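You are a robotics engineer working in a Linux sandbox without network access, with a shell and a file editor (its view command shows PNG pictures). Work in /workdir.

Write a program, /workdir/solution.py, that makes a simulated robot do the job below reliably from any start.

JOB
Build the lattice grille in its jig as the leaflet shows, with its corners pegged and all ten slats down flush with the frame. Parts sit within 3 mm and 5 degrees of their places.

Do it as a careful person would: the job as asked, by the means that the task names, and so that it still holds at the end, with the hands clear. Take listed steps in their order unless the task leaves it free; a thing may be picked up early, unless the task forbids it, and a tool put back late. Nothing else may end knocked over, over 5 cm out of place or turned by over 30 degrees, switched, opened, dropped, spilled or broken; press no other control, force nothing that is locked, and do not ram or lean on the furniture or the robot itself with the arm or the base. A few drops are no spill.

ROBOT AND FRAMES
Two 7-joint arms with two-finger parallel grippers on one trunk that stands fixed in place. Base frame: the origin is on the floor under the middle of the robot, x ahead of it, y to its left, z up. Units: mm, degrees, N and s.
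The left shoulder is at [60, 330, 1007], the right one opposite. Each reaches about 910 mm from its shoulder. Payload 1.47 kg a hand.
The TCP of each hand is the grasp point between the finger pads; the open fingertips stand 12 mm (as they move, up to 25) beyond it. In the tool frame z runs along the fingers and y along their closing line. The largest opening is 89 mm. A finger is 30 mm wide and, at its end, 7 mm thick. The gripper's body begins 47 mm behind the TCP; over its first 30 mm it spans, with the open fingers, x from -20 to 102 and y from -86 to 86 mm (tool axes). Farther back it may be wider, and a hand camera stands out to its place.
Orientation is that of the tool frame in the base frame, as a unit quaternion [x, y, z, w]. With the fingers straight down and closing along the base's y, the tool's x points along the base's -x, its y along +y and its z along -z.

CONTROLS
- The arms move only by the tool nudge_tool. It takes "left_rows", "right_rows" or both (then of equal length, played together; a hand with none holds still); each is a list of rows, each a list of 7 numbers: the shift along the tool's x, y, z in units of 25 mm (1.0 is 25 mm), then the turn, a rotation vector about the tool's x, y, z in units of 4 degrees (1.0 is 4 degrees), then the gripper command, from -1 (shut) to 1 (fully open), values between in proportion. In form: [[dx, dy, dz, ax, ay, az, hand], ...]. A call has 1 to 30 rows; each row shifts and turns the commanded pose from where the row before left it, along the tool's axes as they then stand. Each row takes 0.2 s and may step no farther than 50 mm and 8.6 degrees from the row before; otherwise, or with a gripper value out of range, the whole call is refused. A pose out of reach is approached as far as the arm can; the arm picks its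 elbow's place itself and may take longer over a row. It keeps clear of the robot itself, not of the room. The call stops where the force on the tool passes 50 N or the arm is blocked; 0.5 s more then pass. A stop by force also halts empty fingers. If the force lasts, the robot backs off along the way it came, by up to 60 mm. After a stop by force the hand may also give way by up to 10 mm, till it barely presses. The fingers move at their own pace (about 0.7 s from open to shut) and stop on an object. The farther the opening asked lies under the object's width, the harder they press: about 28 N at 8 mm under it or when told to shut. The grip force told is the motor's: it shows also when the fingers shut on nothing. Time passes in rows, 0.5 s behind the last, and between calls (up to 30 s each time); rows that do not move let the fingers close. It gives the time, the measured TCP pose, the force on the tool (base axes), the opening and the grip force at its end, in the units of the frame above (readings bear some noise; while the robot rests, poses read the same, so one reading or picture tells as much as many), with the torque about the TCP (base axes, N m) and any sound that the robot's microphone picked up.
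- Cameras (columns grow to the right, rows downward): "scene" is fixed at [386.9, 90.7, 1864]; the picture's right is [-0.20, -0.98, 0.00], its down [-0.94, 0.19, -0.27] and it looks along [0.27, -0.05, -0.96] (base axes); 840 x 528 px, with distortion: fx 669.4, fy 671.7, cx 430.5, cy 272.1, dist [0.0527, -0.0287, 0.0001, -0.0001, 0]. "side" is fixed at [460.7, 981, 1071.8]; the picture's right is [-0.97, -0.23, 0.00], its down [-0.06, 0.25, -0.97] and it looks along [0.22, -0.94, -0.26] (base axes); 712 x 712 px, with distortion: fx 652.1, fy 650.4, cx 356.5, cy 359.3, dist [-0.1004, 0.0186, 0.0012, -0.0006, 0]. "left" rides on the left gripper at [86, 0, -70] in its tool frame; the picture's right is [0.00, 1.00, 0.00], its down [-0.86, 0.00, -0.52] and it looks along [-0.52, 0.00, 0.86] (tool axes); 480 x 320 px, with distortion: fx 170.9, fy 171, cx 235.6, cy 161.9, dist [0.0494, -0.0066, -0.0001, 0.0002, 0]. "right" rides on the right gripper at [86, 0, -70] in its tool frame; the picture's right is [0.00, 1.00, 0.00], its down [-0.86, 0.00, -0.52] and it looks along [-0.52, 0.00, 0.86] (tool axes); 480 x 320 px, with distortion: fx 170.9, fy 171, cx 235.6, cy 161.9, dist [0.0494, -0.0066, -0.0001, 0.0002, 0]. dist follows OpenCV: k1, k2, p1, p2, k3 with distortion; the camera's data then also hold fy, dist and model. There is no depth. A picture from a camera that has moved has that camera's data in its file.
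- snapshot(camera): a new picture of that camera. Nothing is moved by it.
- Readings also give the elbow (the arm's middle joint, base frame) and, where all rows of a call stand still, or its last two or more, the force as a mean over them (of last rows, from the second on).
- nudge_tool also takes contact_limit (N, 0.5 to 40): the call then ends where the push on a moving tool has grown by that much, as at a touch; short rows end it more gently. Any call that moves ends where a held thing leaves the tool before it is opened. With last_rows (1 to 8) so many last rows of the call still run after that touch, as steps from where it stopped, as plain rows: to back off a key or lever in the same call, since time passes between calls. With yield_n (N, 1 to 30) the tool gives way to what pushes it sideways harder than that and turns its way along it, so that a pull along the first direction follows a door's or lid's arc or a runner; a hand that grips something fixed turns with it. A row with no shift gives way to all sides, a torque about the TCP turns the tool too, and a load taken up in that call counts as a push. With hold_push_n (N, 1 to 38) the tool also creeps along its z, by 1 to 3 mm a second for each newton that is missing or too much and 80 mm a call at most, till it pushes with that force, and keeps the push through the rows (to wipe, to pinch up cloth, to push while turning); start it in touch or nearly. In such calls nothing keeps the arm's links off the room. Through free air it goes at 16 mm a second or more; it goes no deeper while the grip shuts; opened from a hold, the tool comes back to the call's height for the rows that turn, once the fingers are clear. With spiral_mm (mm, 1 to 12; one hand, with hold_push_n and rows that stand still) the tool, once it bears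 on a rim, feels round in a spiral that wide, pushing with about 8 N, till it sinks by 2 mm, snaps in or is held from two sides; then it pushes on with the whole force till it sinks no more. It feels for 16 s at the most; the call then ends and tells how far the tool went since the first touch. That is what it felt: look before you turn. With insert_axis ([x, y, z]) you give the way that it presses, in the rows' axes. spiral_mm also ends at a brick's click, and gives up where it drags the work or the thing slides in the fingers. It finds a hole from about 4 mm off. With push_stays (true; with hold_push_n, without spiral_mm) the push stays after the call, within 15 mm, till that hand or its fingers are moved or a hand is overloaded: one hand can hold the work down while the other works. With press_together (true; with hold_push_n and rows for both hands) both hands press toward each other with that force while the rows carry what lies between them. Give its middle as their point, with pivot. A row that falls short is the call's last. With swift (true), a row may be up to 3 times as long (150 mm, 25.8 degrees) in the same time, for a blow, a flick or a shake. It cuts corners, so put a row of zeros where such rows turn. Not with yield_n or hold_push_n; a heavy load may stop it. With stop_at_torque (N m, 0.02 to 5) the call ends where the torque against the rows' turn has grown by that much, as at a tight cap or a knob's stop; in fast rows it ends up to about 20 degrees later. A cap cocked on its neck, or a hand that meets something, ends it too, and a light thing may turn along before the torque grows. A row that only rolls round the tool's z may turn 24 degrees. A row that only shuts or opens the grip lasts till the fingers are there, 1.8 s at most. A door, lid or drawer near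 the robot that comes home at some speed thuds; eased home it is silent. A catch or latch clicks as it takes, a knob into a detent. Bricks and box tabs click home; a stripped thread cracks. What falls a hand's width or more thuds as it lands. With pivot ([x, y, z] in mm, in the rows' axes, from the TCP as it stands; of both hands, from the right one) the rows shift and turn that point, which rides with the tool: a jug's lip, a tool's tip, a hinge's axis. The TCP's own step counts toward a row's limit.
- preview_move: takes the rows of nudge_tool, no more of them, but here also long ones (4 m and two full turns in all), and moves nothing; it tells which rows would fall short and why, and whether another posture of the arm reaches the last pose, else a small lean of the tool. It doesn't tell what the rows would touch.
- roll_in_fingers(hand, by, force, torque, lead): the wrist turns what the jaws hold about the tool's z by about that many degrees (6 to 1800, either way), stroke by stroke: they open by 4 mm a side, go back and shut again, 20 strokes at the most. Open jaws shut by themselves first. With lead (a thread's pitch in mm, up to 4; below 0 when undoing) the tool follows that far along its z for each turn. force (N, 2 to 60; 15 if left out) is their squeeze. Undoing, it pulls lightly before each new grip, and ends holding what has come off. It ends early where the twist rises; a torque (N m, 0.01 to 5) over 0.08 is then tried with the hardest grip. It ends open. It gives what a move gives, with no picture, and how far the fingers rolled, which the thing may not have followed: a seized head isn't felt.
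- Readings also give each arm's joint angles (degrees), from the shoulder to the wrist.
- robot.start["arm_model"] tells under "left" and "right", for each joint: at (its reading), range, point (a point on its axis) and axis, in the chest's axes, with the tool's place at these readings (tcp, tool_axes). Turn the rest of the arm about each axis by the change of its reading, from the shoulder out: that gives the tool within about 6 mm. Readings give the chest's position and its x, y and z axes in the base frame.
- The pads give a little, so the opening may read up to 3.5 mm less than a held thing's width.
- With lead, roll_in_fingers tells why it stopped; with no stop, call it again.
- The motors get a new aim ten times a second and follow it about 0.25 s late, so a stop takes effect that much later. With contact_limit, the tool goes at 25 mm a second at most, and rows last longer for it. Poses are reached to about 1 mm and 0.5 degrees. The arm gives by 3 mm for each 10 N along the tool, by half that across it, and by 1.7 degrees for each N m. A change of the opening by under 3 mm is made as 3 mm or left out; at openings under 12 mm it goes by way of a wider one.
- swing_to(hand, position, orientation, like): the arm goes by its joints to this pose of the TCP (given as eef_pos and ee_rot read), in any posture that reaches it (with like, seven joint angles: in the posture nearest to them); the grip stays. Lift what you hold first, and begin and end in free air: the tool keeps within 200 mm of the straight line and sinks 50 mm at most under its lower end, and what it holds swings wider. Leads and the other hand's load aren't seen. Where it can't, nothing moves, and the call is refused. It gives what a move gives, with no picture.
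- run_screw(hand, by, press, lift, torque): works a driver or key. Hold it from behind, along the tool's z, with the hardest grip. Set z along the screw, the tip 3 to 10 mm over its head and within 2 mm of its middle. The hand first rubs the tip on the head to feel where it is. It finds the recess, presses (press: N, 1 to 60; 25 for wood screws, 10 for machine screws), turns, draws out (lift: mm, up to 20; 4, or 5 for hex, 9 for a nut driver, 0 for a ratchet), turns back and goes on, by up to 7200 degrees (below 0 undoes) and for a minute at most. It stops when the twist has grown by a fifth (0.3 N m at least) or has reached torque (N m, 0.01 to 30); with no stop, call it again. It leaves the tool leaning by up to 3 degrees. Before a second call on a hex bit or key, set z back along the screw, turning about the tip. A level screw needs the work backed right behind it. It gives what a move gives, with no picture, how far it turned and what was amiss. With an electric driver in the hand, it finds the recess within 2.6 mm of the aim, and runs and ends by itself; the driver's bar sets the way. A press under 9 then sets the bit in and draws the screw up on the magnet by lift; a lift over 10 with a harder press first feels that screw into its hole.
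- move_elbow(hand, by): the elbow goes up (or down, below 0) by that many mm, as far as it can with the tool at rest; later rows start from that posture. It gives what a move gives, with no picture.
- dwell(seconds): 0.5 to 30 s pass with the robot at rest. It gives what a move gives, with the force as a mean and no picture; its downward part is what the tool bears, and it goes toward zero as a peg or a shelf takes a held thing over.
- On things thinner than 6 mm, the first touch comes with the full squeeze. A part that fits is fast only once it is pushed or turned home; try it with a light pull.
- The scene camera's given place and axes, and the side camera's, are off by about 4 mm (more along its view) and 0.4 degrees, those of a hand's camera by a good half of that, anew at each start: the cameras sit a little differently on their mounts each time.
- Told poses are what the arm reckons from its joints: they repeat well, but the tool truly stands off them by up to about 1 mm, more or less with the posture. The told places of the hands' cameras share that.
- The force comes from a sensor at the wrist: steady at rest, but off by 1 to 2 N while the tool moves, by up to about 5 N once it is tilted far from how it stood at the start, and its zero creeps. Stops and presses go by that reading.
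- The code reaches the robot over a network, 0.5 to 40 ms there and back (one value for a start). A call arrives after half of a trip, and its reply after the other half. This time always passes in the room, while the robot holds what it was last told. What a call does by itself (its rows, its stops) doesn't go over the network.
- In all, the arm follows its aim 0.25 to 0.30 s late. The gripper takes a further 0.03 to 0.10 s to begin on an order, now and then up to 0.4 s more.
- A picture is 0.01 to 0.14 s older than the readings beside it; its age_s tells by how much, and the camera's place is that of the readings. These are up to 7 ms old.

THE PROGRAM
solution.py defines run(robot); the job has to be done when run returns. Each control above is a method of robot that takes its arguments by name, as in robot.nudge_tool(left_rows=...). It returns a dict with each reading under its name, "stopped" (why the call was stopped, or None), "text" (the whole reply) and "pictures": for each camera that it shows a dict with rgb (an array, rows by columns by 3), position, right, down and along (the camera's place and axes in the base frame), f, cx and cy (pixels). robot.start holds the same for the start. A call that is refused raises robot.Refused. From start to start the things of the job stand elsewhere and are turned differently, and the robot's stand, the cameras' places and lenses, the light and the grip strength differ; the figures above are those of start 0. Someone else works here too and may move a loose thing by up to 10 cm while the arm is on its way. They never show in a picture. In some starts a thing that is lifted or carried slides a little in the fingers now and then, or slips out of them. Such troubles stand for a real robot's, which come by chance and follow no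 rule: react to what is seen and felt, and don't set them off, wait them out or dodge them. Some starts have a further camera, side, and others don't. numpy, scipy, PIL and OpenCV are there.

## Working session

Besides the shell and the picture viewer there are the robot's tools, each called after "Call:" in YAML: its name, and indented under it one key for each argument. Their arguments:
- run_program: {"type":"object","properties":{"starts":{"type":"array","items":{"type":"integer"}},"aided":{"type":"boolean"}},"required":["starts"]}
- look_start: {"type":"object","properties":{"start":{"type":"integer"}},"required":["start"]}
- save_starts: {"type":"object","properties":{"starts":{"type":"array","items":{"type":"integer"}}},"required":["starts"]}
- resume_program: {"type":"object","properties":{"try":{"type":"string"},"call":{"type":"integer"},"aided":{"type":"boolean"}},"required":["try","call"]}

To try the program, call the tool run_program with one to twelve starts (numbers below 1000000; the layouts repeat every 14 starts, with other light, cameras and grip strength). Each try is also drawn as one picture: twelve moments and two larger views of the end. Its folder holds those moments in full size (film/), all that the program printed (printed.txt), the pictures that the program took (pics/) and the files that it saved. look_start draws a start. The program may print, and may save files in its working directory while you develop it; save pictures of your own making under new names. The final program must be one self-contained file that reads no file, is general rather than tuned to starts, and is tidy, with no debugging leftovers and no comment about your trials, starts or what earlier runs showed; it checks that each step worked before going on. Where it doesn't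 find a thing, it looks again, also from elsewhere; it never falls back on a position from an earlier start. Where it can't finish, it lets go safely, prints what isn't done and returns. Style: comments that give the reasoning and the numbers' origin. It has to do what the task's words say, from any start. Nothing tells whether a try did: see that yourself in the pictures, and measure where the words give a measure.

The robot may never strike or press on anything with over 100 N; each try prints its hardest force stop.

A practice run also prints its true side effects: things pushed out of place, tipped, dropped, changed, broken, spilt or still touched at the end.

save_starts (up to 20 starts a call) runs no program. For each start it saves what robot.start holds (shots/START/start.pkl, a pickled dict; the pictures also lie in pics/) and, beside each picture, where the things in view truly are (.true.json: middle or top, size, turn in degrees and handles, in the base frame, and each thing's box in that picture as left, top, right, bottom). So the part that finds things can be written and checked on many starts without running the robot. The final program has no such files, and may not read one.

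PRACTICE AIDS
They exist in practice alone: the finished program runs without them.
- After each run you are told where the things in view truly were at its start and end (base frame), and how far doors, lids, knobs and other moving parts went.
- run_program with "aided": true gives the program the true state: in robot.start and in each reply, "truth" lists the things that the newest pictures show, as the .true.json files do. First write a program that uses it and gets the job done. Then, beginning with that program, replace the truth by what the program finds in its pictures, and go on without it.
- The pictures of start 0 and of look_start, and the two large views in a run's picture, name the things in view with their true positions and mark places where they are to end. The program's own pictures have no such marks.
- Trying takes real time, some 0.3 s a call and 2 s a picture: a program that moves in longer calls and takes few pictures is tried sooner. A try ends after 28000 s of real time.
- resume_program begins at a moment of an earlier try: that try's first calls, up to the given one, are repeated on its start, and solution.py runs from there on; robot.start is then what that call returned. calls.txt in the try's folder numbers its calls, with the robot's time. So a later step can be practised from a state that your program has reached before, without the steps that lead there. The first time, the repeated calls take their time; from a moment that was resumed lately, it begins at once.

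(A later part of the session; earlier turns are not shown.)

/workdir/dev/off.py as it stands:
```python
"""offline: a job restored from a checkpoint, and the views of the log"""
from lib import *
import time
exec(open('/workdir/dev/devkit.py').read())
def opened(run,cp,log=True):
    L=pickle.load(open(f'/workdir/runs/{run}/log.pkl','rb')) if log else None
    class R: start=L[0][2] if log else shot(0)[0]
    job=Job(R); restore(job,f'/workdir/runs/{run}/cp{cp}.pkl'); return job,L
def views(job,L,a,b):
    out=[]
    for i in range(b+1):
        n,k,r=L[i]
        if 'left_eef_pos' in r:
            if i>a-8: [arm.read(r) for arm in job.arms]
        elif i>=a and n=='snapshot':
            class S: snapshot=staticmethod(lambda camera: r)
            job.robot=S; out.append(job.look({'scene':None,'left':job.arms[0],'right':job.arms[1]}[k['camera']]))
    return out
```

```bash
cd /workdir/dev; cat src/70_job.py | head -420
```

```text
# ---------------------------------------------------------------------------
# Knowing where everything is
# ---------------------------------------------------------------------------

SLOP = np.array([0.7, 0.7, 0.7, 0.15, 0.15, 0.15])   # a told camera pose against the true one


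class Workplace:
    """The robot, and what its cameras have shown of the things on the bench."""

    def __init__(self, robot):
        self.robot = robot
        self.arms = [Arm(robot, "left"), Arm(robot, "right")]
        self.scene_mount = Offset()
        self.first_sight = None       # the Clues of the bench before anything was touched
        self.bench, self.jig = Thing(BENCH, step(z=BENCH_Z)), Thing(JIG, step(z=BENCH_Z))
        self.world = [self.bench, self.jig]      # everything whose place is known
        self.lost = []        # parts whose place isn't
        self.holes = []       # the poses of a peg in each hole of the block and the frame
        self.built = {}       # parts in their seats, each with the pose that the leaflet gives it

    def besides(self, thing):
        return [other for other in self.world if other is not thing]

    def loose(self):
        return [part for part in self.world if part.shape in HANDLING and part not in self.built]

    def other(self, arm):
        return self.arms[arm is self.arms[0]]

    def nearest_arm(self, point):
        return min(self.arms, key=lambda arm: norm(point - arm.shoulder))

    def make_room(self, arm, point):
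        """Send the other arm out of this one's way to the point."""
        other = self.other(arm)
        if other.side * point[1] > 150:
            other.park()
        else:
            other.stand_by()

    def keep_over(self, height):
        """Have the arms travel at least so high over the bench, and clear of all known things."""
        top = max(thing.corners()[:, 2].max() for thing in self.world if thing.pivot is None)
        for arm in self.arms:
            arm.floor = max(self.bench.pose[2, 3] + height, top + 20)

    def settle(self):
        """The arms sway by some tenths of a millimetre for a second after a move."""
        reply = self.robot.dwell(seconds=0.8)
        for arm in self.arms:
            arm.read(reply)

    def look(self, arm=None):
        """A new view by this arm's camera, or else by the scene camera."""
        camera, mount = (arm.name, arm.mount) if arm else ("scene", self.scene_mount)
        view = View(self.robot.snapshot(camera=camera)["pictures"][camera], mount)
        view.screens = [Thing(gripper_shape(round(each.gap), 2, each is not arm), each.pose)
                        for each in self.arms]
        return view

    def look_from(self, arm, pose):
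        self.make_room(arm, pose[:3, 3])
        arm.travel(pose)
        self.settle()
        return self.look(arm)

    def look_round(self, thing, turns):
        """Close views of the thing, from these sides of it as far as an arm gets there."""
        arm, views = self.nearest_arm(thing.centre), []
        arm.opening = 60      # takes the fingers out of the picture's middle
        for turn in turns:
            side = (thing.frame @ step(rz=turn))[:3, 0]
            views.append(self.look_from(arm, arm.vantage(thing, lambda way: 1 + 0.6 * way @ side)))
        return views

    def views_of_bench(self):
        """In turn: the scene camera's view with the arms aside, then each hand's from high up."""
        for arm in self.arms:
            arm.park()
        yield self.look()
        for arm in self.arms:
            yield self.look_from(arm, arm.overview())

    def seek(self, shape, view):
        """The pose of an upright thing of this shape, from this view or else from new ones."""
        thing = Thing(shape, self.bench.pose)
        others = self.besides(self.jig) if shape is JIG else self.world
        if not any(find(each, thing, others)
                   for each in itertools.chain([view], self.views_of_bench())):
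            raise Trouble(f"no {shape.name} is in sight")
        return thing.pose

    def jig_as_seen(self, view):
        """The jig's pose by one view, up to 30 mm from where it is believed to be."""
        jig = Thing(JIG, self.jig.pose)
        search([view], jig, [self.bench],
               grid(row(31, 2), row(31, 2), row(3, 3), [0], [0], row(3, 0.8)))
        fit([view], [jig], [self.bench], {jig: [5, 5, 5, 0.3, 0.3, 1]})
        return jig.pose

    def feel_board(self, arm):
        """The height of the jig's board. Pictures can't tell it from a mount's error along z."""
        touch = arm.leaning(self.jig.at(-50, 25 * arm.side, BOARD + finger_length(20)), 0)
        arm.opening = 20
        arm.travel(touch)
        arm.move(raised(touch, 12), contact_limit=5)
        if arm.move(raised(touch, -8), stride=1.5, contact_limit=3):
            raise Trouble("the jig's board is not at the height of the bench")
        self.settle()
        return arm.pose[2, 3] - finger_length(20)

    def calibrate(self):
        """Find the jig, and with it how the hands' cameras really sit."""
        pose = self.seek(JIG, next(self.views_of_bench()))
        self.jig.pose = pose @ step(rz=180 * (pose[0, 0] < 0))
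        slack, views, heights = {self.jig: [20, 20, 0, 0, 0, 2]}, [], []
        for arm in self.arms:
            # A mount's error turns with the hand, while the jig stays: that tells them apart.
            for x, z, lean, twist in ((-70, 150, 0, 125), (-20, 100, 18, 60), (0, 130, 30, 0),
                                      (-20, 90, 12, -60), (-60, 90, 0, -125)):
                pose = arm.leaning(self.jig.at(x, 50 * arm.side, z), lean, twist * arm.side)
                views.append(self.look_from(arm, pose))
                slack[views[-1].slop] = SLOP
            slack[arm.mount] = [3, 3, 3, 0.3, 0.3, 0.3]
            seen = self.jig_as_seen(views[0])
            self.jig.pose = step(*seen[:2, 3], BENCH_Z, rz=heading(seen[:, 0]))
            heights.append(self.feel_board(arm))
        # A touch that is much higher than the other has met something else.
        height = np.mean([z for z in heights if z < min(heights) + 2.5]) - BOARD
        self.bench.pose, self.jig.pose = step(z=height), raised(self.jig.pose, height - BENCH_Z)
        fit(views, [self.jig], self.world, slack, (7, 4, 2.5, 1.5, 1.5))
        note('jig', six(self.jig.pose), [six(a.mount.pose) for a in self.arms], np.array(heights), agreement(views, self.jig, self.world))  #DEV
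        if agreement(views, self.jig, self.world).min() < 0.5:
            raise Trouble("the hands' cameras don't agree on where the jig is")

    def survey(self):
        """Find every part. Each thing found is left aside in the search for the next."""
        def add(shape, *poses):
            self.world += [Thing(shape, pose) for pose in poses]

        scene = next(self.views_of_bench())
        # Shift the scene camera until it sees the jig where the hands found it.
        shift = step(*FLAT * between(self.jig_as_seen(scene), self.jig.pose))
        self.scene_mount.pose = (inv(scene.told) @ self.jig.pose @ shift
                                 @ inv(self.jig.pose) @ scene.told)
        fit([scene], [self.jig], self.world, {self.scene_mount: [4, 4, 4, 0.1, 0.1, 0.4]})
        for rack, part, count in (MAPLE_RACK, MAPLE_SLAT, 6), (WALNUT_RACK, WALNUT_SLAT, 4):
            pose = self.seek(loaded(rack, part, count), scene)
            add(rack, pose)
            add(part, *(pose @ step(0, y, RACK_FLOOR) for y in row(count, RACK_PITCH)))
        for shape in RAIL, RAIL, PEG_BLOCK, STILE, STILE:
            pose = self.seek(shape, scene)
            add(shape, pose)
            if shape is PEG_BLOCK:
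                self.holes = [pose @ step(x, 0, PEG_FLOOR) for x in row(4, PEG_PITCH)]
                add(PEG, *self.holes)
        self.holes += [self.jig.pose @ seat for shape, seat in SEATS if shape is PEG]
        self.first_sight = Clues(scene, self.world)
        note('survey', show(scene, self.world[1:], self.world))  #DEV

    def sight(self, arm, part, spread):
        """Measure a resting part with the hand's camera, up to spread mm from where it was."""
        self.settle()
        arm.trim_aim()
        if part.shape is PEG and tilt_of(part.pose) > 1:
            return      # it has fallen, and one view adds nothing to the three that found it
        view, shifts = self.look(arm), np.arange(-spread, spread + 1, 1.5)
        before = part.frame  #DEV
        turning = part.shape is not PEG
        search([view], part, self.world, grid(shifts, shifts, [0], [0], [0], row(7, 0.6 * turning)))
        fit([view], [part], self.world, {part: [3, 3, 0.6, 0, 0, 2 * turning]}, (3, 1.5, 1.5))
        note('sight', part.shape.name, between(before, part.frame), show(view, [part], self.world), agreement([view], part, self.world), truth(part))  #DEV
        if agreement([view], part, self.world).max() < 0.5:
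            raise Trouble("is not where it was", part)

    def tie(self, views):
        """Fit the views to the jig; they also show if a rail or stile has shifted in it."""
        bars = [part for part in self.built if part.shape in BARS]
        slack = {view.slop: SLOP for view in views}
        slack |= {bar: [0.2, 0.2, 0, 0, 0, 0.1] for bar in bars}
        fit(views, bars + [self.jig], self.world, slack, FAR_AND_NEAR)
        return views

    def look_with_both(self, arm):
        """The views of this arm and of the other, which also tell where the hands truly are."""
        self.settle()
        arms = arm, self.other(arm)
        views = self.tie([self.look(each) for each in arms])
        for each, view in zip(arms, views):
            each.bias = view.pose @ inv(view.told @ each.mount.pose)
        return views

    def watch(self, arm, slid=1.0):
        """Measure how the load lies in the fingers. slid scales how far it may have moved there.

        The arm's own camera lies in the pads' plane and shows only what is
        across it. Sliding and pitching show from the side, to the other hand.
        """
        part, views = arm.load, self.look_with_both(arm)
        part.pose = arm.bias @ arm.pose @ inv(arm.hold)
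        low = part.pose[2, 3] < self.jig.pose[2, 3] + FLUSH + 15
        if part.shape is PEG and (low or arm.grasp.quarters):
            return      # its shank can't be told from the dark hole, nor from the fingers
        before = part.frame  #DEV
        turn = 120 / part.length      # degrees that move its ends by a millimetre
        slides = grid(row(17, 1.5 * slid), [0], row(11, 1.5 * slid),
                      [0], row(2 * int(8 / turn) + 1, 1.5 * turn), [0])
        roll = 0.2 if part.shape in SLATS and not arm.grasp.quarters else 2 * slid
        # Things behind it can mimic a slide, so a slide has to fit clearly better than none.
        trials, expected = [], part.pose
        for steps, handicap in (np.zeros((1, 6)), 0), (slides, 0.05):
            part.pose = expected
            search(views, part, self.world, steps)
            fit(views, [part], self.world, {part: [2, 1, 2, roll, 3, 0.5]}, FAR_AND_NEAR)
            trials.append((agreement(views, part, self.world).mean() - handicap, part.pose))
        worth, part.pose = max(trials, key=lambda trial: trial[0])
        if abs(between(trials[0][1], trials[1][1])).max() > 0.6: note('   differ', part.shape.name, np.array([t[0] for t in trials]), *[between(before, t[1] @ part.pivot) for t in trials])  #DEV
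        note('  held', between(before, part.frame), *[show(v, [part, self.jig, *self.built], self.world) for v in views], agreement(views, part, self.world))  #DEV
        if worth < 0.3:
            raise Trouble("can't be made out in the fingers", part)
        arm.hold = inv(part.pose) @ arm.bias @ arm.pose

    def true_seat(self, shape, nominal):
        """The seat as it really lies: its ends go with the rails or stiles that carry them."""
        ends = apply(nominal, [(x, 0, 0) for x in row(2, shape.size[0] - 8)])
        shifts = []
        for end in ends:
            moved = [apply(part.pose @ inv(pose), end) - end for part, pose in self.built.items()
                     if part.shape in BARS and part.shape is not shape
                     and abs(apply(inv(pose), end)[1]) < BAR_WIDTH / 2]
            shifts.append(np.mean(moved or [np.zeros(3)], axis=0))
        turn = wrapped(heading(np.diff(ends + shifts, axis=0)[0]) - heading(nominal[:, 0]))
        return step(*np.mean(shifts, axis=0)[:2]) @ nominal @ step(rz=turn * (shape is not PEG))

    def shows_in_seat(self, views, part, nominal):
        """Measure how far down its seat the part is. False unless two views show it there."""
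        part.pose = self.true_seat(part.shape, nominal)
        turn = 120 / part.length * (part.shape is not PEG)
        search(views, part, self.world, grid([0], [0], range(25), [0], row(25, turn), [0]))
        fit(views, [part], self.world, {part: [1, 1, 2, 0.1, 1, turn]}, FAR_AND_NEAR)
        miss = offsets(part, nominal)
        note('  placed', between(nominal, part.pose), *[show(v, [part], self.world) for v in views], *[agreement([v], part, self.world) for v in views], truth(part))  #DEV
        # One flank of a walnut slat may be lost in shadow; an empty seat's notches give about 0.3.
        *_, second, best = sorted(agreement([view], part, self.world).max() for view in views)
        return (second > 0.35 and second + best > 1
                and norm(miss[:, :2], axis=1).max() < 3 and miss[:, 2].min() > -2
                and better_turn(views, part, self.world) is None)

    def lose(self, part):
        self.world.remove(part)
        self.lost.append(part)

    def review(self, scene):
        """What fell may have struck others: give up the loose parts that are out of place."""
        for part in self.loose():
            if part.shape is not PEG:      # too small for this picture, and safe in their block
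                copy = Thing(part.shape, part.pose)
                fit([scene], [copy], self.besides(part), {copy: [1, 1, 0, 0, 0, 0.5]})
                if agreement([scene], copy, self.besides(part))[0] < 0.5:
                    self.lose(part)
                    note('review: lost', part.shape.name, part.centre)  #DEV

    def locate(self):
        """Find one of the lost parts again; the longest, as a stile's shape fits into a rail's."""
        def clues(views, earlier=None):
            return [Clues(view, self.world).weigh(part.shape, earlier) for view in views]

        # A fallen bar or slat may stick up like a seesaw on the frame.
        self.keep_over(TRAVEL_HEIGHT + 35 * any(part.shape is not PEG for part in self.lost))
        overviews = self.views_of_bench()
        scene = next(overviews)
        self.review(scene)
        part = max(self.lost, key=lambda part: part.length)
        wide = clues([scene], self.first_sight)
        for attempt in range(10):
            if attempt == 3:
                wide += clues(overviews)
            # The scene camera has two votes: it alone knows how the bench looked at first.
            guess(wide[:1] + wide, part)
            suspect = Thing(part.shape, part.pose)
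            close = clues(self.look_round(part, np.array([90, -90, 180]) + 35 * attempt))
            guess(wide[:1] + close, part, within=60)
            there = make_out(close, part, self.world)
            note('locate', part.shape.name, there, part.centre, 'yaw %.0f tilt %.0f' % (heading(part.axis), tilt_of(part.pose)), part.worth, *[show(c.view, [part], self.world) for c in wide[:1] + close], truth(part))  #DEV
            if there:
                break
            wide += close
            for clue in wide:
                clue.doubt(suspect)
        else:
            raise Trouble(f"a {part.shape.name} is lost and nowhere in sight")
        if part.shape is PEG and tilt_of(part.pose) < 30:
            # Its head alone shows its lean badly, but in a hole it can only stand upright.
            part.pose = next((hole for hole in self.holes
                              if norm(apply(inv(hole), part.at(0, 0, SHANK))[:2]) < 4), part.pose)
        self.lost.remove(part)
        self.world.append(part)
        return part


# ---------------------------------------------------------------------------
# The job
# ---------------------------------------------------------------------------

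# Aims to try at a rim, in mm, nearest first. The arm's joints stick by about the
# 0.4 mm of play, and light from one side shifts a dark slat's picture by as much.
TRIES = sorted(grid(row(3, 0.6), row(3, 0.6))[:, ::-1], key=norm)
# Ways along and across a part, in mm: to feel for the seat on its rim, and to work it down.
SPIRAL = [(0.5 + n / 12) * step(rz=45 * n)[:2, 0] for n in range(16)] + [(0, 0)]
RUB = [(0, 0), (2, 0.5), (-2, -0.5), (3.5, -1), (-3.5, 1), (0, 0)]
PROUD = 1.5           # mm that a part may measure over its seat: half of what the job allows
MOST_STEPS = 30       # for one part; it takes 2 to 8, and each setback up to 4 more


class Job(Workplace):
    """Building the grille, one step at a time, each chosen by how things stand."""

    def __init__(self, robot):
        super().__init__(robot)
        self.strays = set()   # parts that were found again; they may lie on others
        self.tried = []       # tool poses of the picks and pushes since the last part went in

    def pick(self, arm, part, grasp):
        """Close in on the part, looking twice, and lift it."""
        def tool(height):
            return part.pose @ stepped(grasp.pose, grasp.pivot, (0, 0, height))

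        self.tried.append(tool(0))
        self.make_room(arm, part.centre)
        arm.opening = grasp.opening
        arm.travel(tool(50))
        self.sight(arm, part, 12)
        arm.move(tool(grasp.depth + 5), contact_limit=6)
        self.sight(arm, part, 3)
        if not arm.move(tool(grasp.depth + 2), tool(0), stride=4, contact_limit=6):
            if norm(between(arm.pose, tool(0))) > 2.5:
                raise Trouble("has something in the fingers' way", part)
            arm.move(raised(arm.aim, 1))      # the tips are on what the part lies on
        arm.take(part, grasp)
        arm.move(raised(arm.aim, 32), stride=8)

    def hand_over(self, giver, places):
        """Let the other hand take the load, in the air over the near edge of the jig."""
        part, taker = giver.load, self.other(giver)
        meeting = best_meeting(giver, taker, places, self.jig.at(-60, 0, 110))
        if not meeting:
            raise Trouble("can't be handed over as it is held", part)
        pose, grasp = meeting
        note('hand over', giver.name, describe(grasp), six(pose))  #DEV

        def tool(height):
            return inv(taker.bias) @ part.pose @ stepped(grasp.pose, grasp.pivot, (0, 0, height))

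        taker.opening = grasp.opening
        taker.stand_by()
        giver.travel(pose)
        taker.travel(raised(tool(130), 40))
        for height, slid in (50, 1), (grasp.depth + 6, 0.4):
            taker.move(tool(height + 10), tool(height), contact_limit=6)
            self.watch(giver, slid)
            taker.trim_aim()
        taker.move(tool(grasp.depth + 3), tool(0), stride=4, contact_limit=4)
        if norm(between(taker.pose, tool(0))) > 2.5:
            raise Trouble("can't be reached by the other hand", part)
        hold = inv(part.pose) @ taker.bias @ taker.pose  #DEV
        taker.take(part, grasp)
        giver.let_go(90)
        part.pivot = grasp.pivot
        note('  taken', between(hold, taker.hold))  #DEV
        giver.stand_by()

    def seat(self, arm, nominal):
        """Thread the load into its seat, by sight and touch, and let it go."""
        part, helper, rim = arm.load, self.other(arm), HANDLING[arm.load.shape].rim
        tilt = best_tilt(arm, nominal)
        note('seat', part.shape.name, arm.name, 'tilt', tilt_of(tilt).round(), arm.reserve(nominal @ tilt @ arm.hold).round(1))  #DEV

        def tool(height, x=0, y=0):
            place = self.true_seat(part.shape, nominal) @ step(x, y, height)
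            place = place @ AIMERR(len(self.built))  #DEV
            return inv(arm.bias) @ place @ tilt @ arm.hold

        def enters(x, y):
            dip = 14 if part.shape is PEG else 5      # a peg's entry isn't seen; it must be felt
            arm.move(tool(rim - dip, x, y), stride=2, contact_limit=4)
            self.watch(arm, 0.4)
            note('  dipped', between(self.true_seat(part.shape, nominal), part.pose), arm.force)  #DEV
            return offsets(part, nominal)[:, 2].max() < rim - 0.4 * dip

        helper.stand_by()
        arm.travel(tool(rim))
        across = tool(rim)[:3, 1]
        helper.travel(helper.vantage(Thing(part.shape, raised(nominal, rim + 10)),
                                     lambda way: abs(way @ across), arm, [arm.aim, tool(0)]))
        self.watch(arm)
        tilt = best_tilt(arm, nominal)
        if tilt is None:
            return      # it has moved so far in the fingers that it needs another grip
        arm.trim_aim()
        arm.move(tool(rim + 18), contact_limit=6)
        for x, y in TRIES:
            arm.move(tool(rim + 3), contact_limit=5)
            self.watch(arm, 0.4)
            note('  above', between(self.true_seat(part.shape, nominal), part.pose))  #DEV
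            arm.trim_aim()
            arm.move(tool(rim + 3, x, y), contact_limit=5)
            if enters(x, y):
                break
            # 2 mm under the rim, the arm's give makes a load of about 3 N.
            note('  spiral')  #DEV
            arm.move(*(tool(rim - 2, x + a, y + b) for a, b in SPIRAL), contact_limit=12)
            if enters(x, y):
                break
        else:
            raise Trouble("doesn't go into its seat", part)
        # A tilted part would jam farther down; let go, it rights itself and drops.
        if tilt_of(tilt) < 2.5:
```

```bash
cd /workdir/dev; cat src/70_job.py | sed -n 420,650p
```

```text
        if tilt_of(tilt) < 2.5:
            lowest = offsets(part, nominal)[:, 2].min()
            arm.move(raised(arm.aim, -lowest), stride=3, contact_limit=4)
        arm.let_go()
        self.press_home(part, nominal, self.look_with_both(arm))

    def press_home(self, part, nominal, views=()):
        """See that the part is down in its seat, and work it down where it stands proud."""
        for tries_left in 3, 2, 1, 0:
            if not (views and self.shows_in_seat(views, part, nominal)):
                views = self.tie(self.look_round(Thing(part.shape, nominal), (80, 180, -80)))
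                if not self.shows_in_seat(views, part, nominal):
                    raise Trouble("is not in its seat", part)
            heights, views = offsets(part, nominal)[:, 2], ()
            # What three presses haven't moved is down, if the job's 3 mm allow that.
            if heights.max() < (PROUD if tries_left else 2.5):
                part.pose = nominal @ step(*FLAT * between(nominal, part.pose))
                self.built[part], self.tried = nominal, []
                return
            if not tries_left:
                raise Trouble("doesn't go down in its seat", part)
            note('press', heights)  #DEV
            # The more it is cocked, the nearer to its high end.
            self.jiggle(part, np.clip(np.diff(heights)[0] / 15, -0.35, 0.35) * part.shape.size[0])

    def jiggle(self, part, x):
        """Lean on the part with the shut fingers, x from its middle, and rub it to and fro.

        The joints are loose, so what stands proud has only caught on an edge. A
        hard press wouldn't free it, and would end in a blow if the part gave way.
        """
        point, along, across = part.at(x, 0, part.shape.size[2]), *part.pose[:3, :2].T
        arm = self.nearest_arm(point)
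        pose = next(filter(arm.can_work, fingertip_poses(arm, point, across)), None)
        if pose is None:
            raise Trouble("stands proud where no finger reaches it", part)
        self.make_room(arm, point)
        arm.opening = 0
        arm.travel(pose)
        arm.move(raised(pose, 3), contact_limit=5)
        for give in 3, 5:      # mm; this far out, the arm takes about 1.5 N for each
            arm.move(raised(arm.aim, -SLAT_HEIGHT), stride=1.5, contact_limit=3)
            note('  touch', arm.name, between(pose, arm.pose)[2])  #DEV
            leaning = raised(arm.aim, -give)
            arm.move(*(step(*a * along + b * across) @ leaning for a, b in RUB),
                     raised(arm.aim, 1), stride=2, contact_limit=15)
        arm.move(raised(arm.aim, 30))

    def set_down(self, arm, place):
        """Stand a bar on the jig's board."""
        part, tool = arm.load, place @ best_tilt(arm, place) @ arm.hold
        self.other(arm).stand_by()
        arm.travel(tool)
        arm.move(raised(tool, -2), stride=4, contact_limit=4)
        arm.let_go()
        part.pose = place

    def lay_down(self, arm):
        """Lay a load that isn't held as it should be in the middle of the jig, by touch."""
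        part = arm.load
        crosswise = part.shape in (RAIL, WALNUT_SLAT, PEG)
        point = self.jig.at(-25 * crosswise, 0, BOARD + 10)
        poses = np.array([arm.leaning(point, *angles)
                          for angles in grid(range(0, 51, 5), row(29, 10), row(7, 10))])
        poses = poses[arm.can_work(poses)]
        # Level, and lying as it would in the grille, so that what is built carries it.
        way = self.jig.pose[:3, int(crosswise)]
        turns = poses[:, :3, :3] @ arm.pose[:3, :3].T
        pose = poses[(3 * abs(turns @ part.axis @ way) + turns[:, 2] @ part.frame[:3, 2]).argmax()]
        self.other(arm).stand_by()
        arm.travel(pose)
        arm.move(pose, stride=3, contact_limit=3)
        arm.let_go()

    def push(self, part, plan):
        """Nudge a part that is out of reach or hemmed in, with the shut fingers."""
        _, arm, start, end, shift = plan
        self.tried.append(start)
        note('push', arm.name, shift, plan.cost, 'lean %.0f %.0f' % (180 - tilt_of(start), 180 - tilt_of(end)))  #DEV
        start, end = inv(part.pose) @ start, inv(part.pose) @ end
        self.make_room(arm, part.centre)
        arm.opening = 60
        arm.travel(part.pose @ start)
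        self.sight(arm, part, 12)
        arm.grip(0)
        arm.move(raised(part.pose @ start, 15), contact_limit=6)
        arm.move(part.pose @ start, stride=3, contact_limit=4)
        # Fingers that have landed on its top need a few newtons there to draw it along.
        give = 2.5 * ((arm.pose - part.pose @ start)[2, 3] > 1.5)
        note('  give', give, (arm.pose - part.pose @ start)[2, 3].round(1))  #DEV
        low = raised(arm.aim, -give)
        arm.move(low, low @ inv(start) @ end, stride=5, contact_limit=6 + 2 * give)
        arm.move(step(*-2 * unit(shift)) @ raised(arm.aim, give))
        part.pose = step(*shift) @ part.pose
        self.lose(part)

    def vacancies(self):
        """The seats that are still empty, in the leaflet's order: (shape, pose)."""
        seats = [(shape, self.jig.pose @ seat) for shape, seat in SEATS]
        return [(shape, seat) for shape, seat in seats if not is_among(seat, self.built.values())]

    def places(self, part, seats):
        """Where the part may be put next, with the cost of each place."""
        shape, others = part.shape, self.besides(part)
        places = [(seats[0] @ step(rz=turn), 0) for turn in shape.turns]
        if shape is PEG:
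            # Only one arm reaches a far corner; in the other, a peg serves a near one.
            return places + [(seats[-1] @ step(rz=turn), OTHER_SEAT_COST) for turn in shape.turns]
        stops = [Thing(shape, self.jig.pose @ stop) for stop in STOPOVERS if shape in BARS]
        picks = [best_pick(self.arms, stop, places, others) for stop in stops
                 if not Thing(shape, raised(stop.pose, 6)).touches(others, 5)]
        return places + [(pick.part.pose, pick.cost + STOPOVER_COST) for pick in picks if pick]

    def carry_on(self, arm, seats):
        """Take the load to its seat, or a step nearer to it."""
        places = self.places(arm.load, seats)
        _, [number] = prospects(arm, arm.load.shape, arm.hold[None], arm.grasp.quarters, places)
        if arm.grasp.quarters == MAKESHIFT:
            raise Trouble("has to be laid down and taken anew", arm.load)
        if number < 0:
            self.hand_over(arm, places)
        elif is_among(places[number][0], seats):
            self.seat(arm, places[number][0])
        else:
            self.set_down(arm, places[number][0])

    def fetch(self, shape, seats):
        """Get hold of a part for one of the seats."""
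        parts = [part for part in self.loose() if part.shape is shape]
        parts = [part for part in parts if part in self.strays] or parts
        picks = [best_pick(self.arms, part, self.places(part, seats), self.besides(part),
                           self.tried) for part in parts]
        for (part, pick), seat, turn in itertools.product(zip(parts, picks), seats, shape.turns):
            # It may have fallen into a seat, or so far into one that it can only go on down.
            miss = abs(between(seat @ step(rz=turn), part.pose))
            if (miss < [3, 3, PROUD if pick else 20, 20, 8, 16]).all():
                return self.press_home(part, seat @ step(rz=turn))
        if any(picks):
            pick = min(filter(None, picks), key=lambda pick: pick.cost)
            note('pick', pick.arm.name, describe(pick.grasp), pick.cost.round(1))  #DEV
            return self.pick(pick.arm, pick.part, pick.grasp)
        for part in sorted(parts, key=lambda part: part.centre[0]):
            plan = best_push(self.arms, part, self.places(part, seats), self.besides(part),
                             self.tried)
            if plan:
                return self.push(part, plan)
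        raise Trouble(f"a {shape.name} lies where no hand can get at it")

    def advance(self):
        """Do whatever comes next."""
        if self.lost:
            self.strays.add(self.locate())
            return
        self.keep_over(TRAVEL_HEIGHT)
        shape = self.vacancies()[0][0]
        seats = [seat for kind, seat in self.vacancies() if kind is shape]
        for arm in self.arms:
            if arm.load:
                self.carry_on(arm, seats)
                return
        self.fetch(shape, seats)

    def free_hands(self):
        """Lay down whatever is still held."""
        self.keep_over(TRAVEL_HEIGHT + 35)      # it may hang lower than is known
        for arm in self.arms:
            if arm.load:
                try:
                    self.lay_down(arm)
                except Trouble as trouble:
                    print(f"Setback: {trouble}.")

    def build(self):
        steps = collections.Counter()
        while self.vacancies():
            if not any(arm.load for arm in self.arms): checkpoint(self)  #DEV
            if len(self.built) >= UPTO: return  #DEV
            steps[len(self.built)] += 1
            if steps[len(self.built)] > MOST_STEPS:
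                raise Trouble(f"the next {self.vacancies()[0][0].name} keeps going wrong")
            try:
                self.advance()
            except Trouble as trouble:
                note('TROUBLE', trouble)  #DEV
                if not trouble.part:
                    raise
                print(f"Setback: {trouble}.")
                self.free_hands()
                self.lose(trouble.part)

    def inspect(self):
        """Look at all slats once more, as a later one may have lifted an earlier one.

        They rest in the frame's notches, so if they are down, the frame is too.
        """
        views = self.tie([
            self.look_from(arm, arm.leaning(self.jig.at(x, 70 * arm.side, 130), 25))
            for arm, x in zip(self.arms, (-110, 0))])
        for part, nominal in self.built.items():
            if part.shape in SLATS:
                self.press_home(part, nominal, views)


def run(robot):
    job = Job(robot)
    try:
        if not restore(job):  #DEV
            job.calibrate()  #DEV
            job.survey()  #DEV
        job.calibrate()  #FINAL
        job.survey()  #FINAL
        job.build()
        if UPTO < 99: return  #DEV
        job.inspect()
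        print("The grille is built: frame pegged, all ten slats flush.")
    except Exception as trouble:      # whatever it is, the hands have to end empty and clear
        import traceback; note('GAVE UP', trouble, '' if isinstance(trouble, Trouble) else traceback.format_exc(limit=-3))  #DEV
        missing = collections.Counter(shape.name for shape, _ in job.vacancies())
        print(f"Not finished: {trouble}.")
        for name, count in missing.items():
            print(f"Not built in: {count} x {name}.")
    try:
        job.free_hands()
        for arm in job.arms:
            arm.park()
    except (Trouble, robot.Refused) as trouble:
        print(f"The arms are not parked: {trouble}.")
```

```bash
cd /workdir/dev; cat src/45_stray.py; cat build.py; cat /tmp/t.py
```

```text
# ---------------------------------------------------------------------------
# Finding a part that has fallen or was moved, however it lies
# ---------------------------------------------------------------------------

# Lights from bright to dim and warm, and how often each falls on an upward
# and on an upright face; counted in pictures of the things at known places.
LIGHTS = np.array([(1.3, 1.32, 1.35), (1, 1, 1), (0.76, 0.75, 0.73), (0.56, 0.53, 0.48),
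                   (0.4, 0.35, 0.27), (0.27, 0.22, 0.14)], np.float32)
UPWARD, UPRIGHT = np.array([(15, 55, 20, 6, 3, 1), (0, 1, 5, 25, 40, 29)]) / 100
TONE_SCATTER = np.array([0.1, 0.06, 0.06], np.float32)


def chance(miss):
    """How likely a pixel's tone is off by so much; the tails are longer than a bell's."""
    return (1 + ((miss / TONE_SCATTER) ** 2).sum(-1) / 8) ** -5


class Clues:
    """A view set beside what the known things would show in it."""

    def __init__(self, view, things):
        rgb = cv2.GaussianBlur(view.rgb, (0, 0), 0.8)
        eye, rays = view.pose[:3, 3], view.rays(np.dstack(np.indices(rgb.shape[:2], float)[::-1]))
        far, _, _, self.up, self.colour = (
            a.reshape(rgb.shape[:2]) for a in cast(view.screens + things, eye, rays))
        # The upward faces in the middle of the bench serve as the grey card.
        spots = eye + far[..., None] * rays.reshape(rgb.shape)
        card = ((abs(spots[..., :2] - [700, 0]) < [180, 500]).all(-1)
                & (self.up > 0.8) & (self.colour != HOLE))
        light = np.median(rgb[card] / COLOURS[self.colour[card]], axis=0) if card.any() else 1
        self.tones = tone(rgb / light)
        self.view, self.far, self.odds = view, far.astype(np.float32), None

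    def weigh(self, shape, earlier=None):
        """Rate each pixel from -1 to 1: does it rather show a stray part's top, or its flank?"""
        stray, known = 0, 0
        for light, upward, upright in zip(LIGHTS, UPWARD, UPRIGHT):
            tones = tone(COLOURS * light)
            stray += chance(self.tones - tones[shape.colours[-1]]) * [[[upward]], [[upright]]]
            known += (chance(self.tones - tones[self.colour])
                      * np.where(self.up > 0.5, upward, upright))
        if earlier:
            # Where an earlier picture showed the same thing, it should look
            # just the same, unless a new shadow falls on it.
            change = self.tones - earlier.tones
            same = 4 * chance(2 * change) + known * np.where(change[..., 0] < 0, 1, 0.1)
            known = np.where(abs(self.far - earlier.far) < 3, same, known)
        odds = 2 * stray / (stray + known + 0.002) - 1      # it may also be neither
        self.odds = np.dstack(odds * (self.colour != HOLE)).astype(np.float32)
        return self

    def doubt(self, part):
        """Let the pixels that spoke for a wrong guess count for less."""
        around = apply(part.pose, grid(*(part.shape.bounds + [[-6], [6]]).T))
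        patch = cv2.fillConvexPoly(np.zeros(self.far.shape, np.uint8), cv2.convexHull(
            self.view.project(around).round().astype(np.int32)), 1)
        self.odds -= 0.6 * np.maximum(self.odds, 0) * patch[..., None]

    def rate(self, points, normals):
        """How well faces at these points would suit the picture."""
        pixels, way = self.view.project(points), self.view.pose[:3, 3] - points
        hidden = norm(way, axis=-1) > sample(self.far, pixels, cv2.INTER_NEAREST)[..., 0] + 2
        # Hidden points count a little against a pose, or parts would sink into things.
        top, flank = np.moveaxis(sample(self.odds, pixels), -1, 0)
        up = np.clip(2 * normals[..., 2] - 0.5, 0, 1)
        odds = np.where(hidden, -0.3, flank + up * (top - flank))
        return odds * np.maximum(dot(unit(way), normals), 0) * self.view.shows(pixels)


@functools.cache
def skin(shape):
    """Points all over a shape, and the normals there."""
    dice, found = np.random.default_rng(0), []
    while len(found) < 200:
        eye = 1000 * unit(dice.normal(size=3))
        ray = unit(dice.uniform(*shape.bounds) - eye)
        far, normal, _, _ = shape.hit(eye, ray[None])
        if far[0] < np.inf:
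            found.append((eye + far[0] * ray, normal[0]))
    return np.array(found).swapaxes(0, 1)


def suitability(clues, shape, poses):
    """For each pose, how well the shape suits the pictures there, from about -1 to 1."""
    points, normals = skin(shape)
    points, normals = apply(poses, points), normals @ poses[:, :3, :3].swapaxes(1, 2)
    # On average a body's silhouette has a quarter of its surface.
    return 4 * np.mean([clue.rate(points, normals) for clue in clues], axis=(0, 2))


def breed(clues, shape, poses, spreads):
    """Let a crowd of poses drift to where they suit the pictures: the best one and its score.

    In each round the best twenty are scattered anew, by that round's spread in mm.
    """
    dice, middle = np.random.default_rng(len(clues)), step(*shape.bounds.mean(0))
    levers = np.sqrt(shape.size @ shape.size - shape.size ** 2) / 3.5
    for spread in spreads:
        scores = suitability(clues, shape, poses)
        best = poses[scores.argsort()[-20:]]
        steps = np.tile(np.eye(4), (300, 1, 1))
        turns, shifts = spread * dice.normal(size=(2, 300, 3)) * dice.uniform(0, 1.5, (2, 300, 3))
        steps[:, :3, :3] = Rotation.from_rotvec(turns / levers).as_matrix()
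        steps[:, :3, 3] = shifts * np.sqrt(shape.size / shape.size.min())
        poses = np.concatenate([best, np.resize(best, steps.shape) @ middle @ steps @ inv(middle)])
    return best[-1], scores.max()


def guess(clues, part, within=np.inf):
    """Put the part where the pictures speak most for it, at most so far from its present pose."""
    dice, from_middle = np.random.default_rng(len(clues)), step(*-part.shape.bounds.mean(0))
    # From lying on the bench to standing on the frame.
    ahead, heights = np.arange(BENCH_FRONT, LEAFLET + 50, 4), BENCH_Z + np.array([10, 22, 34, 50])
    spots = grid(ahead, MAP_Y[::2], heights)
    strips, up = spots.reshape(len(ahead), -1, 3), np.array([0, 0, 1])
    weight = np.maximum(sum(clue.rate(strips, up) for clue in clues).ravel(), 1e-3) ** 2
    weight *= np.where(norm((spots - part.centre)[:, :2], axis=1) < within, 1, 1e-12)
    poses = [step(*spot, rz=dice.uniform(0, 360)) @ step(rx=dice.uniform(0, 360)) @ from_middle
             for spot in dice.choice(spots, 3000, p=weight / weight.sum())]
    part.pose, _ = breed(clues, part.shape, np.array(poses + [part.pose]), np.geomspace(6, 1, 14))


def lay_flat(clues, part, others):
    """Where nearby the part's edges fit best if it lies on the bench: that pose and its score.

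    Beside another of the same wood, colour alone doesn't tell where it ends.
    """
    part.pose = raised(part.pose, BENCH_Z - part.corners()[:, 2].min())
    search([clue.view for clue in clues], part, others,
           grid(row(9, 2.5), row(21, 1.5), [0], [0], [0], row(11, 1.5)))
    return part.pose, suitability(clues, part.shape, part.pose[None])[0]


def make_out(clues, part, others):
    """Find which way round and which side up a guessed part lies. False if it isn't there."""
    shape, views, trials = part.shape, [clue.view for clue in clues], []
    middle = step(*shape.bounds.mean(0))
    for flat, flip, roll in grid([0] if shape is PEG else (0, 1),
                                 (0, 180) if shape in BARS else [0],
                                 range(0, 360, 180 if shape is PEG else 90)):
        turn = step(rz=flip) @ step(rx=roll) @ inv(middle)
        if flat:
            pose, score = lay_flat(clues, Thing(shape, part.frame @ turn), others)
        else:
            start = part.pose @ middle @ turn
            pose, score = breed(clues, shape, start[None], np.geomspace(2.5, 0.3, 9))
        if shape is PEG:
            # The shadow around a lying peg swallows its edges, so colour has to do.
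            # Its x is turned upward, as the table of grasps has it.
            trials.append((score, score > 0.35, pose @ step(rz=heading(pose[2]))))
            continue
        trial = Thing(shape, pose)
        slack = {trial: [3, 3, 3, 10, 2, 2]}
        fit(views, [trial], others, slack, (5, 3))
        search(views, trial, others,
               np.outer(row(51, 1), [*trial.axis @ trial.frame[:3, :3], 0, 0, 0]))
        fit(views, [trial], others, slack, FAR_AND_NEAR)
        # The long edges fit any way round; it is the ends and notches that tell.
        along, across = agreement(views, trial, others)
        # It can't be sunk deeper than in a rack's groove, and hovers only on another lost part.
        score -= 2 * trial.touches(others, -9)
        trials.append((score + along + 2 * across + 0.6 * trial.touches(others, 5),
                       score > 0.1 and along > 0.5 and across > 0.4, trial.pose))
        part.trials = getattr(part, 'trials', []) + [(score, along, across)]  #DEV
    part.trials = np.array(sorted(part.trials, key=sum)[:-3:-1] if shape is not PEG else [t[0] for t in trials]).round(2).tolist()  #DEV
    part.worth = part.__dict__.pop('trials')  #DEV
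    _, there, part.pose = max(trials, key=lambda trial: trial[0])
    turned = better_turn(views, part, others)
    if turned is not None:
        part.pose = turned
        fit(views, [part], others, {part: [3, 3, 3, 10, 2, 2]})
    return there and part.centre[0] > BENCH_FRONT - 20      # the floor is as dark as a peg
"""build.py [experiment.py] [NAME=value] | final"""
import glob,sys,re
src=''.join(open(f).read() for f in sorted(glob.glob('/workdir/dev/src/[1-9]*.py')))
if sys.argv[1:]==['final']:
    src=''.join(l for l in src.splitlines(True) if '#DEV' not in l).replace('  #FINAL','').rstrip()+'\n'
else:
    src=''.join(l for l in src.splitlines(True) if '#FINAL' not in l)
    src+=open('/workdir/dev/devkit.py').read()
    for f in sys.argv[1:]: src+=f+'\n' if '=' in f else open(f).read()
    src+='''
_run = run
def run(robot):
    spy = Spy(robot)
    try: _run(spy)
    except Exception:
        import traceback; note(traceback.format_exc(limit=-3))
    finally: spy.save(); note('cpu %.0f' % _tm.process_time(), 'time', spy.last['time'])
'''
compile(src,'s','exec'); open('/workdir/solution.py','w').write(src); print(len(src.splitlines()),'lines')
import sys; sys.path.insert(0,'/workdir/dev')
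from off import *
for run,cp in (('034_start64',267),('034_start64',476),('029_start51',354)):
    job,_=opened(run,cp,False); shape=job.vacancies()[0][0]; seats=[s for k,s in job.vacancies() if k is shape]
    for part in job.strays:
        if part.shape is not shape or part in job.built: continue
        near=[o for o in job.besides(part) if part.touches([o],200)]
        print(run,cp,part.centre.round(),[(p.shift[:2].round().tolist(),int(p.cost)) for t in range(0,360,90) for p in pushes(job.arms[1],part,(part.frame@step(rz=t))[:3,0],near)])
        p=best_push(job.arms,part,job.places(part,seats),job.besides(part)); print('  ->',p and (p.shift,p.cost))
```

```bash
cd /workdir/dev; ls ../runs/034_start64/cp*.pkl | tr '\n' ' '; python build.py "RESUME='034_start64',131"; sed -n 1,80p devkit.py
```

```text
../runs/034_start64/cp120.pkl ../runs/034_start64/cp131.pkl ../runs/034_start64/cp223.pkl ../runs/034_start64/cp254.pkl ../runs/034_start64/cp267.pkl ../runs/034_start64/cp275.pkl ../runs/034_start64/cp288.pkl ../runs/034_start64/cp297.pkl ../runs/034_start64/cp310.pkl ../runs/034_start64/cp318.pkl ../runs/034_start64/cp332.pkl ../runs/034_start64/cp340.pkl ../runs/034_start64/cp352.pkl ../runs/034_start64/cp360.pkl ../runs/034_start64/cp373.pkl ../runs/034_start64/cp381.pkl ../runs/034_start64/cp393.pkl ../runs/034_start64/cp402.pkl ../runs/034_start64/cp414.pkl ../runs/034_start64/cp422.pkl ../runs/034_start64/cp435.pkl ../runs/034_start64/cp443.pkl ../runs/034_start64/cp455.pkl ../runs/034_start64/cp46.pkl ../runs/034_start64/cp463.pkl ../runs/034_start64/cp476.pkl ../runs/034_start64/cp60.pkl ../runs/034_start64/cp89.pkl 2123 lines
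# ---- dev only ----
import pickle as _pk, os as _os, time as _tm
np.set_printoptions(precision=2, suppress=True, linewidth=200)
class Spy:
    now = None
    def __init__(s, robot):
        s.r = robot; s.start = robot.start; s.Refused = robot.Refused; s.log = [('start', {}, robot.start)]; s.last = dict(robot.start); Spy.now = s
    def __getattr__(s, n):
        def call(**k):
            r = getattr(s.r, n)(**k); s.log.append((n, k, r)); s.last.update(r)
            if 'thud' in r.get('text', ''): note('   THUD')
            if r.get('stopped'): note('   STOP', r['stopped'][11:18] + (' touch' if 'as was asked' in r['stopped'] else r['stopped'][18:200]))
            return r
        return call
    def save(s): _pk.dump(s.log, open('log.pkl', 'wb'))
def note(*a): print('[%d]' % (len(Spy.now.log) - 1 if Spy.now else 0), *a, file=open('notes.txt', 'a') if Spy.now else None)
def truth(thing):
    c = thing.at(0, 0, thing.shape.size[2] / 2); T = [t for t in Spy.now.last.get('truth', []) if thing.shape.name in t['name']]
    if not T: return ''
    t = min(T, key=lambda t: norm(t['centre'] - c)); return 'true%s y%d t%d' % (t['centre'] - c, t['yaw'], t['tilt'])
def show(view, things, others, tag=''):
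    im = cv2.resize(view.rgb[..., ::-1].astype(np.uint8), None, fx=2, fy=2, interpolation=cv2.INTER_CUBIC); out = []
    for t in things:
        o = Outline(view, t, others)
        if len(o):
            m, f = o.measure(1.5); ok = f & (abs(m) < 1)
            for p, k in zip(o.pixels, ok): cv2.circle(im, tuple(((p + .5) * 2 - .5).round().astype(int).tolist()), 1, (0, 255, 255) if k else (0, 0, 255), -1)
            out.append('%d/%.2f/%.2f' % (len(o), ok.mean(), np.median(abs(m[f])) if f.any() else 9))
        else: out.append('-')
    _os.makedirs('seen', exist_ok=True); show.n = getattr(show, 'n', 0) + 1
    cv2.imwrite('seen/%03d%s.jpg' % (show.n, tag), im); return '#%d %s' % (show.n, out[0])
def six(p): return between(np.eye(4), p)
def preset(robot):
    job = Job(robot); job.jig.pose = step(734.83, 20.2, 739.85, rz=.04)
    job.arms[0].mount.pose = step(0.24, -0.21, -2.02, -0.04, 0.07, 0.12); job.arms[1].mount.pose = step(1.53, 2.75, 0.54, 0.03, -0.06, -0.22)
    return job
_SH = {s.name: s for s in (RAIL, STILE, PEG, MAPLE_SLAT, WALNUT_SLAT, JIG, BENCH, PEG_BLOCK, MAPLE_RACK, WALNUT_RACK)}
RESUME, UPTO = None, 99
ERR = 0
def AIMERR(n):
    a, b = np.random.default_rng(n + SEED).uniform(0, 6.28, 2); return step(ERR * np.cos(a), ERR * np.sin(a), rz=0.2 * ERR * np.cos(b))
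def state(job): return dict(world=[(t.shape.name, t.pose, t in job.strays, job.built.get(t)) for t in job.world], lost=packw(job.lost), first=job.first_sight and (job.first_sight.tones.astype(np.float16), job.first_sight.far.astype(np.float16)) if not hasattr(job, 'ff') else job.ff, tried=job.tried, holes=job.holes, mounts=[m.pose for m in (job.scene_mount, job.arms[0].mount, job.arms[1].mount)], aims=[(a.aim, a.opening) for a in job.arms])
def checkpoint(job):
    n = len(Spy.now.log) - 1 + (RESUME[1] if RESUME else 0); _pk.dump(state(job), open('cp%d.pkl' % n, 'wb')); note('== checkpoint', n, 'built', len(job.built))
    if not hasattr(job, 'ff'): job.ff = _os.path.abspath('cp%d.pkl' % n)
def restore(job, f=None):
    if not RESUME and not f: return False
    d = _pk.load(open(f or '/workdir/runs/%s/cp%d.pkl' % RESUME, 'rb')); job.world = []
    for name, pose, stray, built in d['world']:
        t = Thing(_SH[name], pose); job.world.append(t)
        if stray: job.strays.add(t)
        if built is not None: job.built[t] = built
    job.bench, job.jig = job.world[:2]; job.lost = [Thing(_SH[a], p) for a, p in d['lost']]; job.tried = d['tried']; job.holes = d.get('holes') or [t.pose @ step(x, 0, PEG_FLOOR) for t in job.world if t.shape is PEG_BLOCK for x in row(4, PEG_PITCH)] + [job.jig.pose @ q for k, q in SEATS if k is PEG]
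    first = _pk.load(open(d['first'], 'rb'))['first'] if isinstance(d['first'], str) else d['first']
    job.first_sight = Clues.__new__(Clues); job.first_sight.tones, job.first_sight.far = (a.astype(np.float32) for a in first)
    for m, p in zip((job.scene_mount, job.arms[0].mount, job.arms[1].mount), d['mounts']): m.pose = p
    for a, (p, o) in zip(job.arms, d['aims']): a.aim, a.opening = p, o
    return True
def describe(g):
    M = (inv(g.pivot) @ g.pose @ inv(DOWN))[:3, :3]; roll, mp, _ = Rotation.from_matrix(M).as_euler('XYZ', degrees=True)
    return 'q%d s%.0f t%.0f p%.0f r%.0f d%.0f' % (g.quarters, g.pivot[0, 3] / 33.4, g.pivot[0, 0], -mp, roll, g.depth)
def packv(v): return dict(rgb=v.rgb.astype(np.uint8), matrix=v.matrix, distortion=v.distortion, pose=v.pose, screens=[(s.shape.boxes, s.pose) for s in v.screens])
def packw(w): return [(t.shape.name, t.pose) for t in w]
DROP, SEED = {}, 0      # shape name -> chance per long carry
_init = Job.__init__
def _job_init(self, robot): _init(self, robot); Spy.job = self
Job.__init__ = _job_init
def _nudge(s, **k):
    call = s.__getattr__('nudge_tool'); h = 'left' if 'left_rows' in k else 'right'; arm = s.job.arms[h == 'right']; rows = k[h + '_rows']
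    if 'rng' not in s.__dict__: s.rng = np.random.default_rng(SEED + int(1000 * abs(s.start['left_eef_pos'][0]))); s.dropped = []
    if arm.load and len(k) == 1 and norm(np.sum(rows, 0)[:3]) > 3 and arm.load not in s.dropped and s.rng.random() < DROP.get(arm.load.shape.name.split()[0], 0):
        n = int(s.rng.integers(2, max(3, int(len(rows) * s.rng.choice([0.5, 1]))))); rows = [list(r) for r in rows[:n + 2]]; s.dropped.append(arm.load)
        for r in rows[n:]: r[6] = float(2 * (arm.grasp.width + 16) / OPEN - 1)
        note('   TEST DROP', arm.load.shape.name, n, len(k[h + '_rows'])); call(**{h + '_rows': rows})
        return dict(call(**{h + '_rows': [[0] * 6 + [-1]]}), stopped='the held thing left the tool')
    return call(**k)
Spy.nudge_tool = _nudge
_build = Job.build
def _go_on(self):
    while True:
```

Call:
resume_program:
  try: "034_start64"
  call: 131

```text
start 64: the program ran to its end; ended at 636 s after 170 calls; force stops 0; side effects: none; picture: runs/035_start64/film.png
truly, at the start (base frame, mm): long frame rail middle [702.0, 221.0, 754.0], turned 4.0 degrees; short frame stile middle [798.0, -304.0, 754.0], turned -86.0 degrees; long frame rail middle [705.0, 276.0, 754.0], turned -1.0 degrees; short frame stile middle [861.0, -291.0, 754.0], turned -92.0 degrees; maple slat middle [549.0, -257.0, 758.0], turned -103.0 degrees; maple slat middle [586.0, -265.0, 758.0], turned -103.0 degrees; maple slat middle [623.0, -274.0, 758.0], turned -103.0 degrees; maple slat middle [660.0, -283.0, 758.0], turned -103.0 degrees; maple slat middle [697.0, -292.0, 758.0], turned -103.0 degrees; maple slat middle [734.0, -301.0, 758.0], turned -103.0 degrees; walnut slat middle [688.0, 457.0, 758.0], turned 18.0 degrees; walnut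 slat middle [700.0, 421.0, 758.0], turned 18.0 degrees; walnut slat middle [712.0, 385.0, 758.0], turned 18.0 degrees; walnut slat middle [724.0, 349.0, 758.0], turned 18.0 degrees; corner peg middle [564.0, 31.0, 761.0], turned -93.0 degrees; corner peg middle [561.0, -15.0, 761.0], turned -93.0 degrees
truly, at the end (base frame, mm): long frame rail middle [826.0, 20.0, 763.0], turned 90.0 degrees; short frame stile middle [868.0, -299.0, 754.0], turned -85.0 degrees; long frame rail middle [644.0, 19.0, 763.0], turned -90.0 degrees; short frame stile middle [891.0, -290.0, 754.0], turned -85.0 degrees; maple slat middle [549.0, -257.0, 758.0], turned -103.0 degrees; maple slat middle [586.0, -265.0, 758.0], turned -103.0 degrees; maple slat middle [623.0, -274.0, 758.0], turned -103.0 degrees; maple slat middle [660.0, -283.0, 758.0], turned -103.0 degrees; maple slat middle [697.0, -292.0, 758.0], turned -103.0 degrees; maple slat middle [734.0, -301.0, 758.0], turned -103.0 degrees; walnut slat middle [688.0, 457.0, 758.0], turned 18.0 degrees; walnut slat middle [700.0, 421.0, 758.0], turned 18.0 degrees; walnut slat middle [712.0, 385.0, 758.0], turned 18.0 degrees; walnut slat middle [724.0, 349.0, 758.0], turned 18.0 degrees; corner peg middle [564.0, 31.0, 761.0], turned -93.0 degrees; corner peg middle [561.0, -15.0, 761.0], turned -93.0 degrees
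Setback: the stile is not between the fingers as it should be.
Not finished: a stile lies where no hand can get at it.
Not built in: 2 x stile.
Not built in: 4 x peg.
Not built in: 6 x maple slat.
Not built in: 4 x walnut slat.
```

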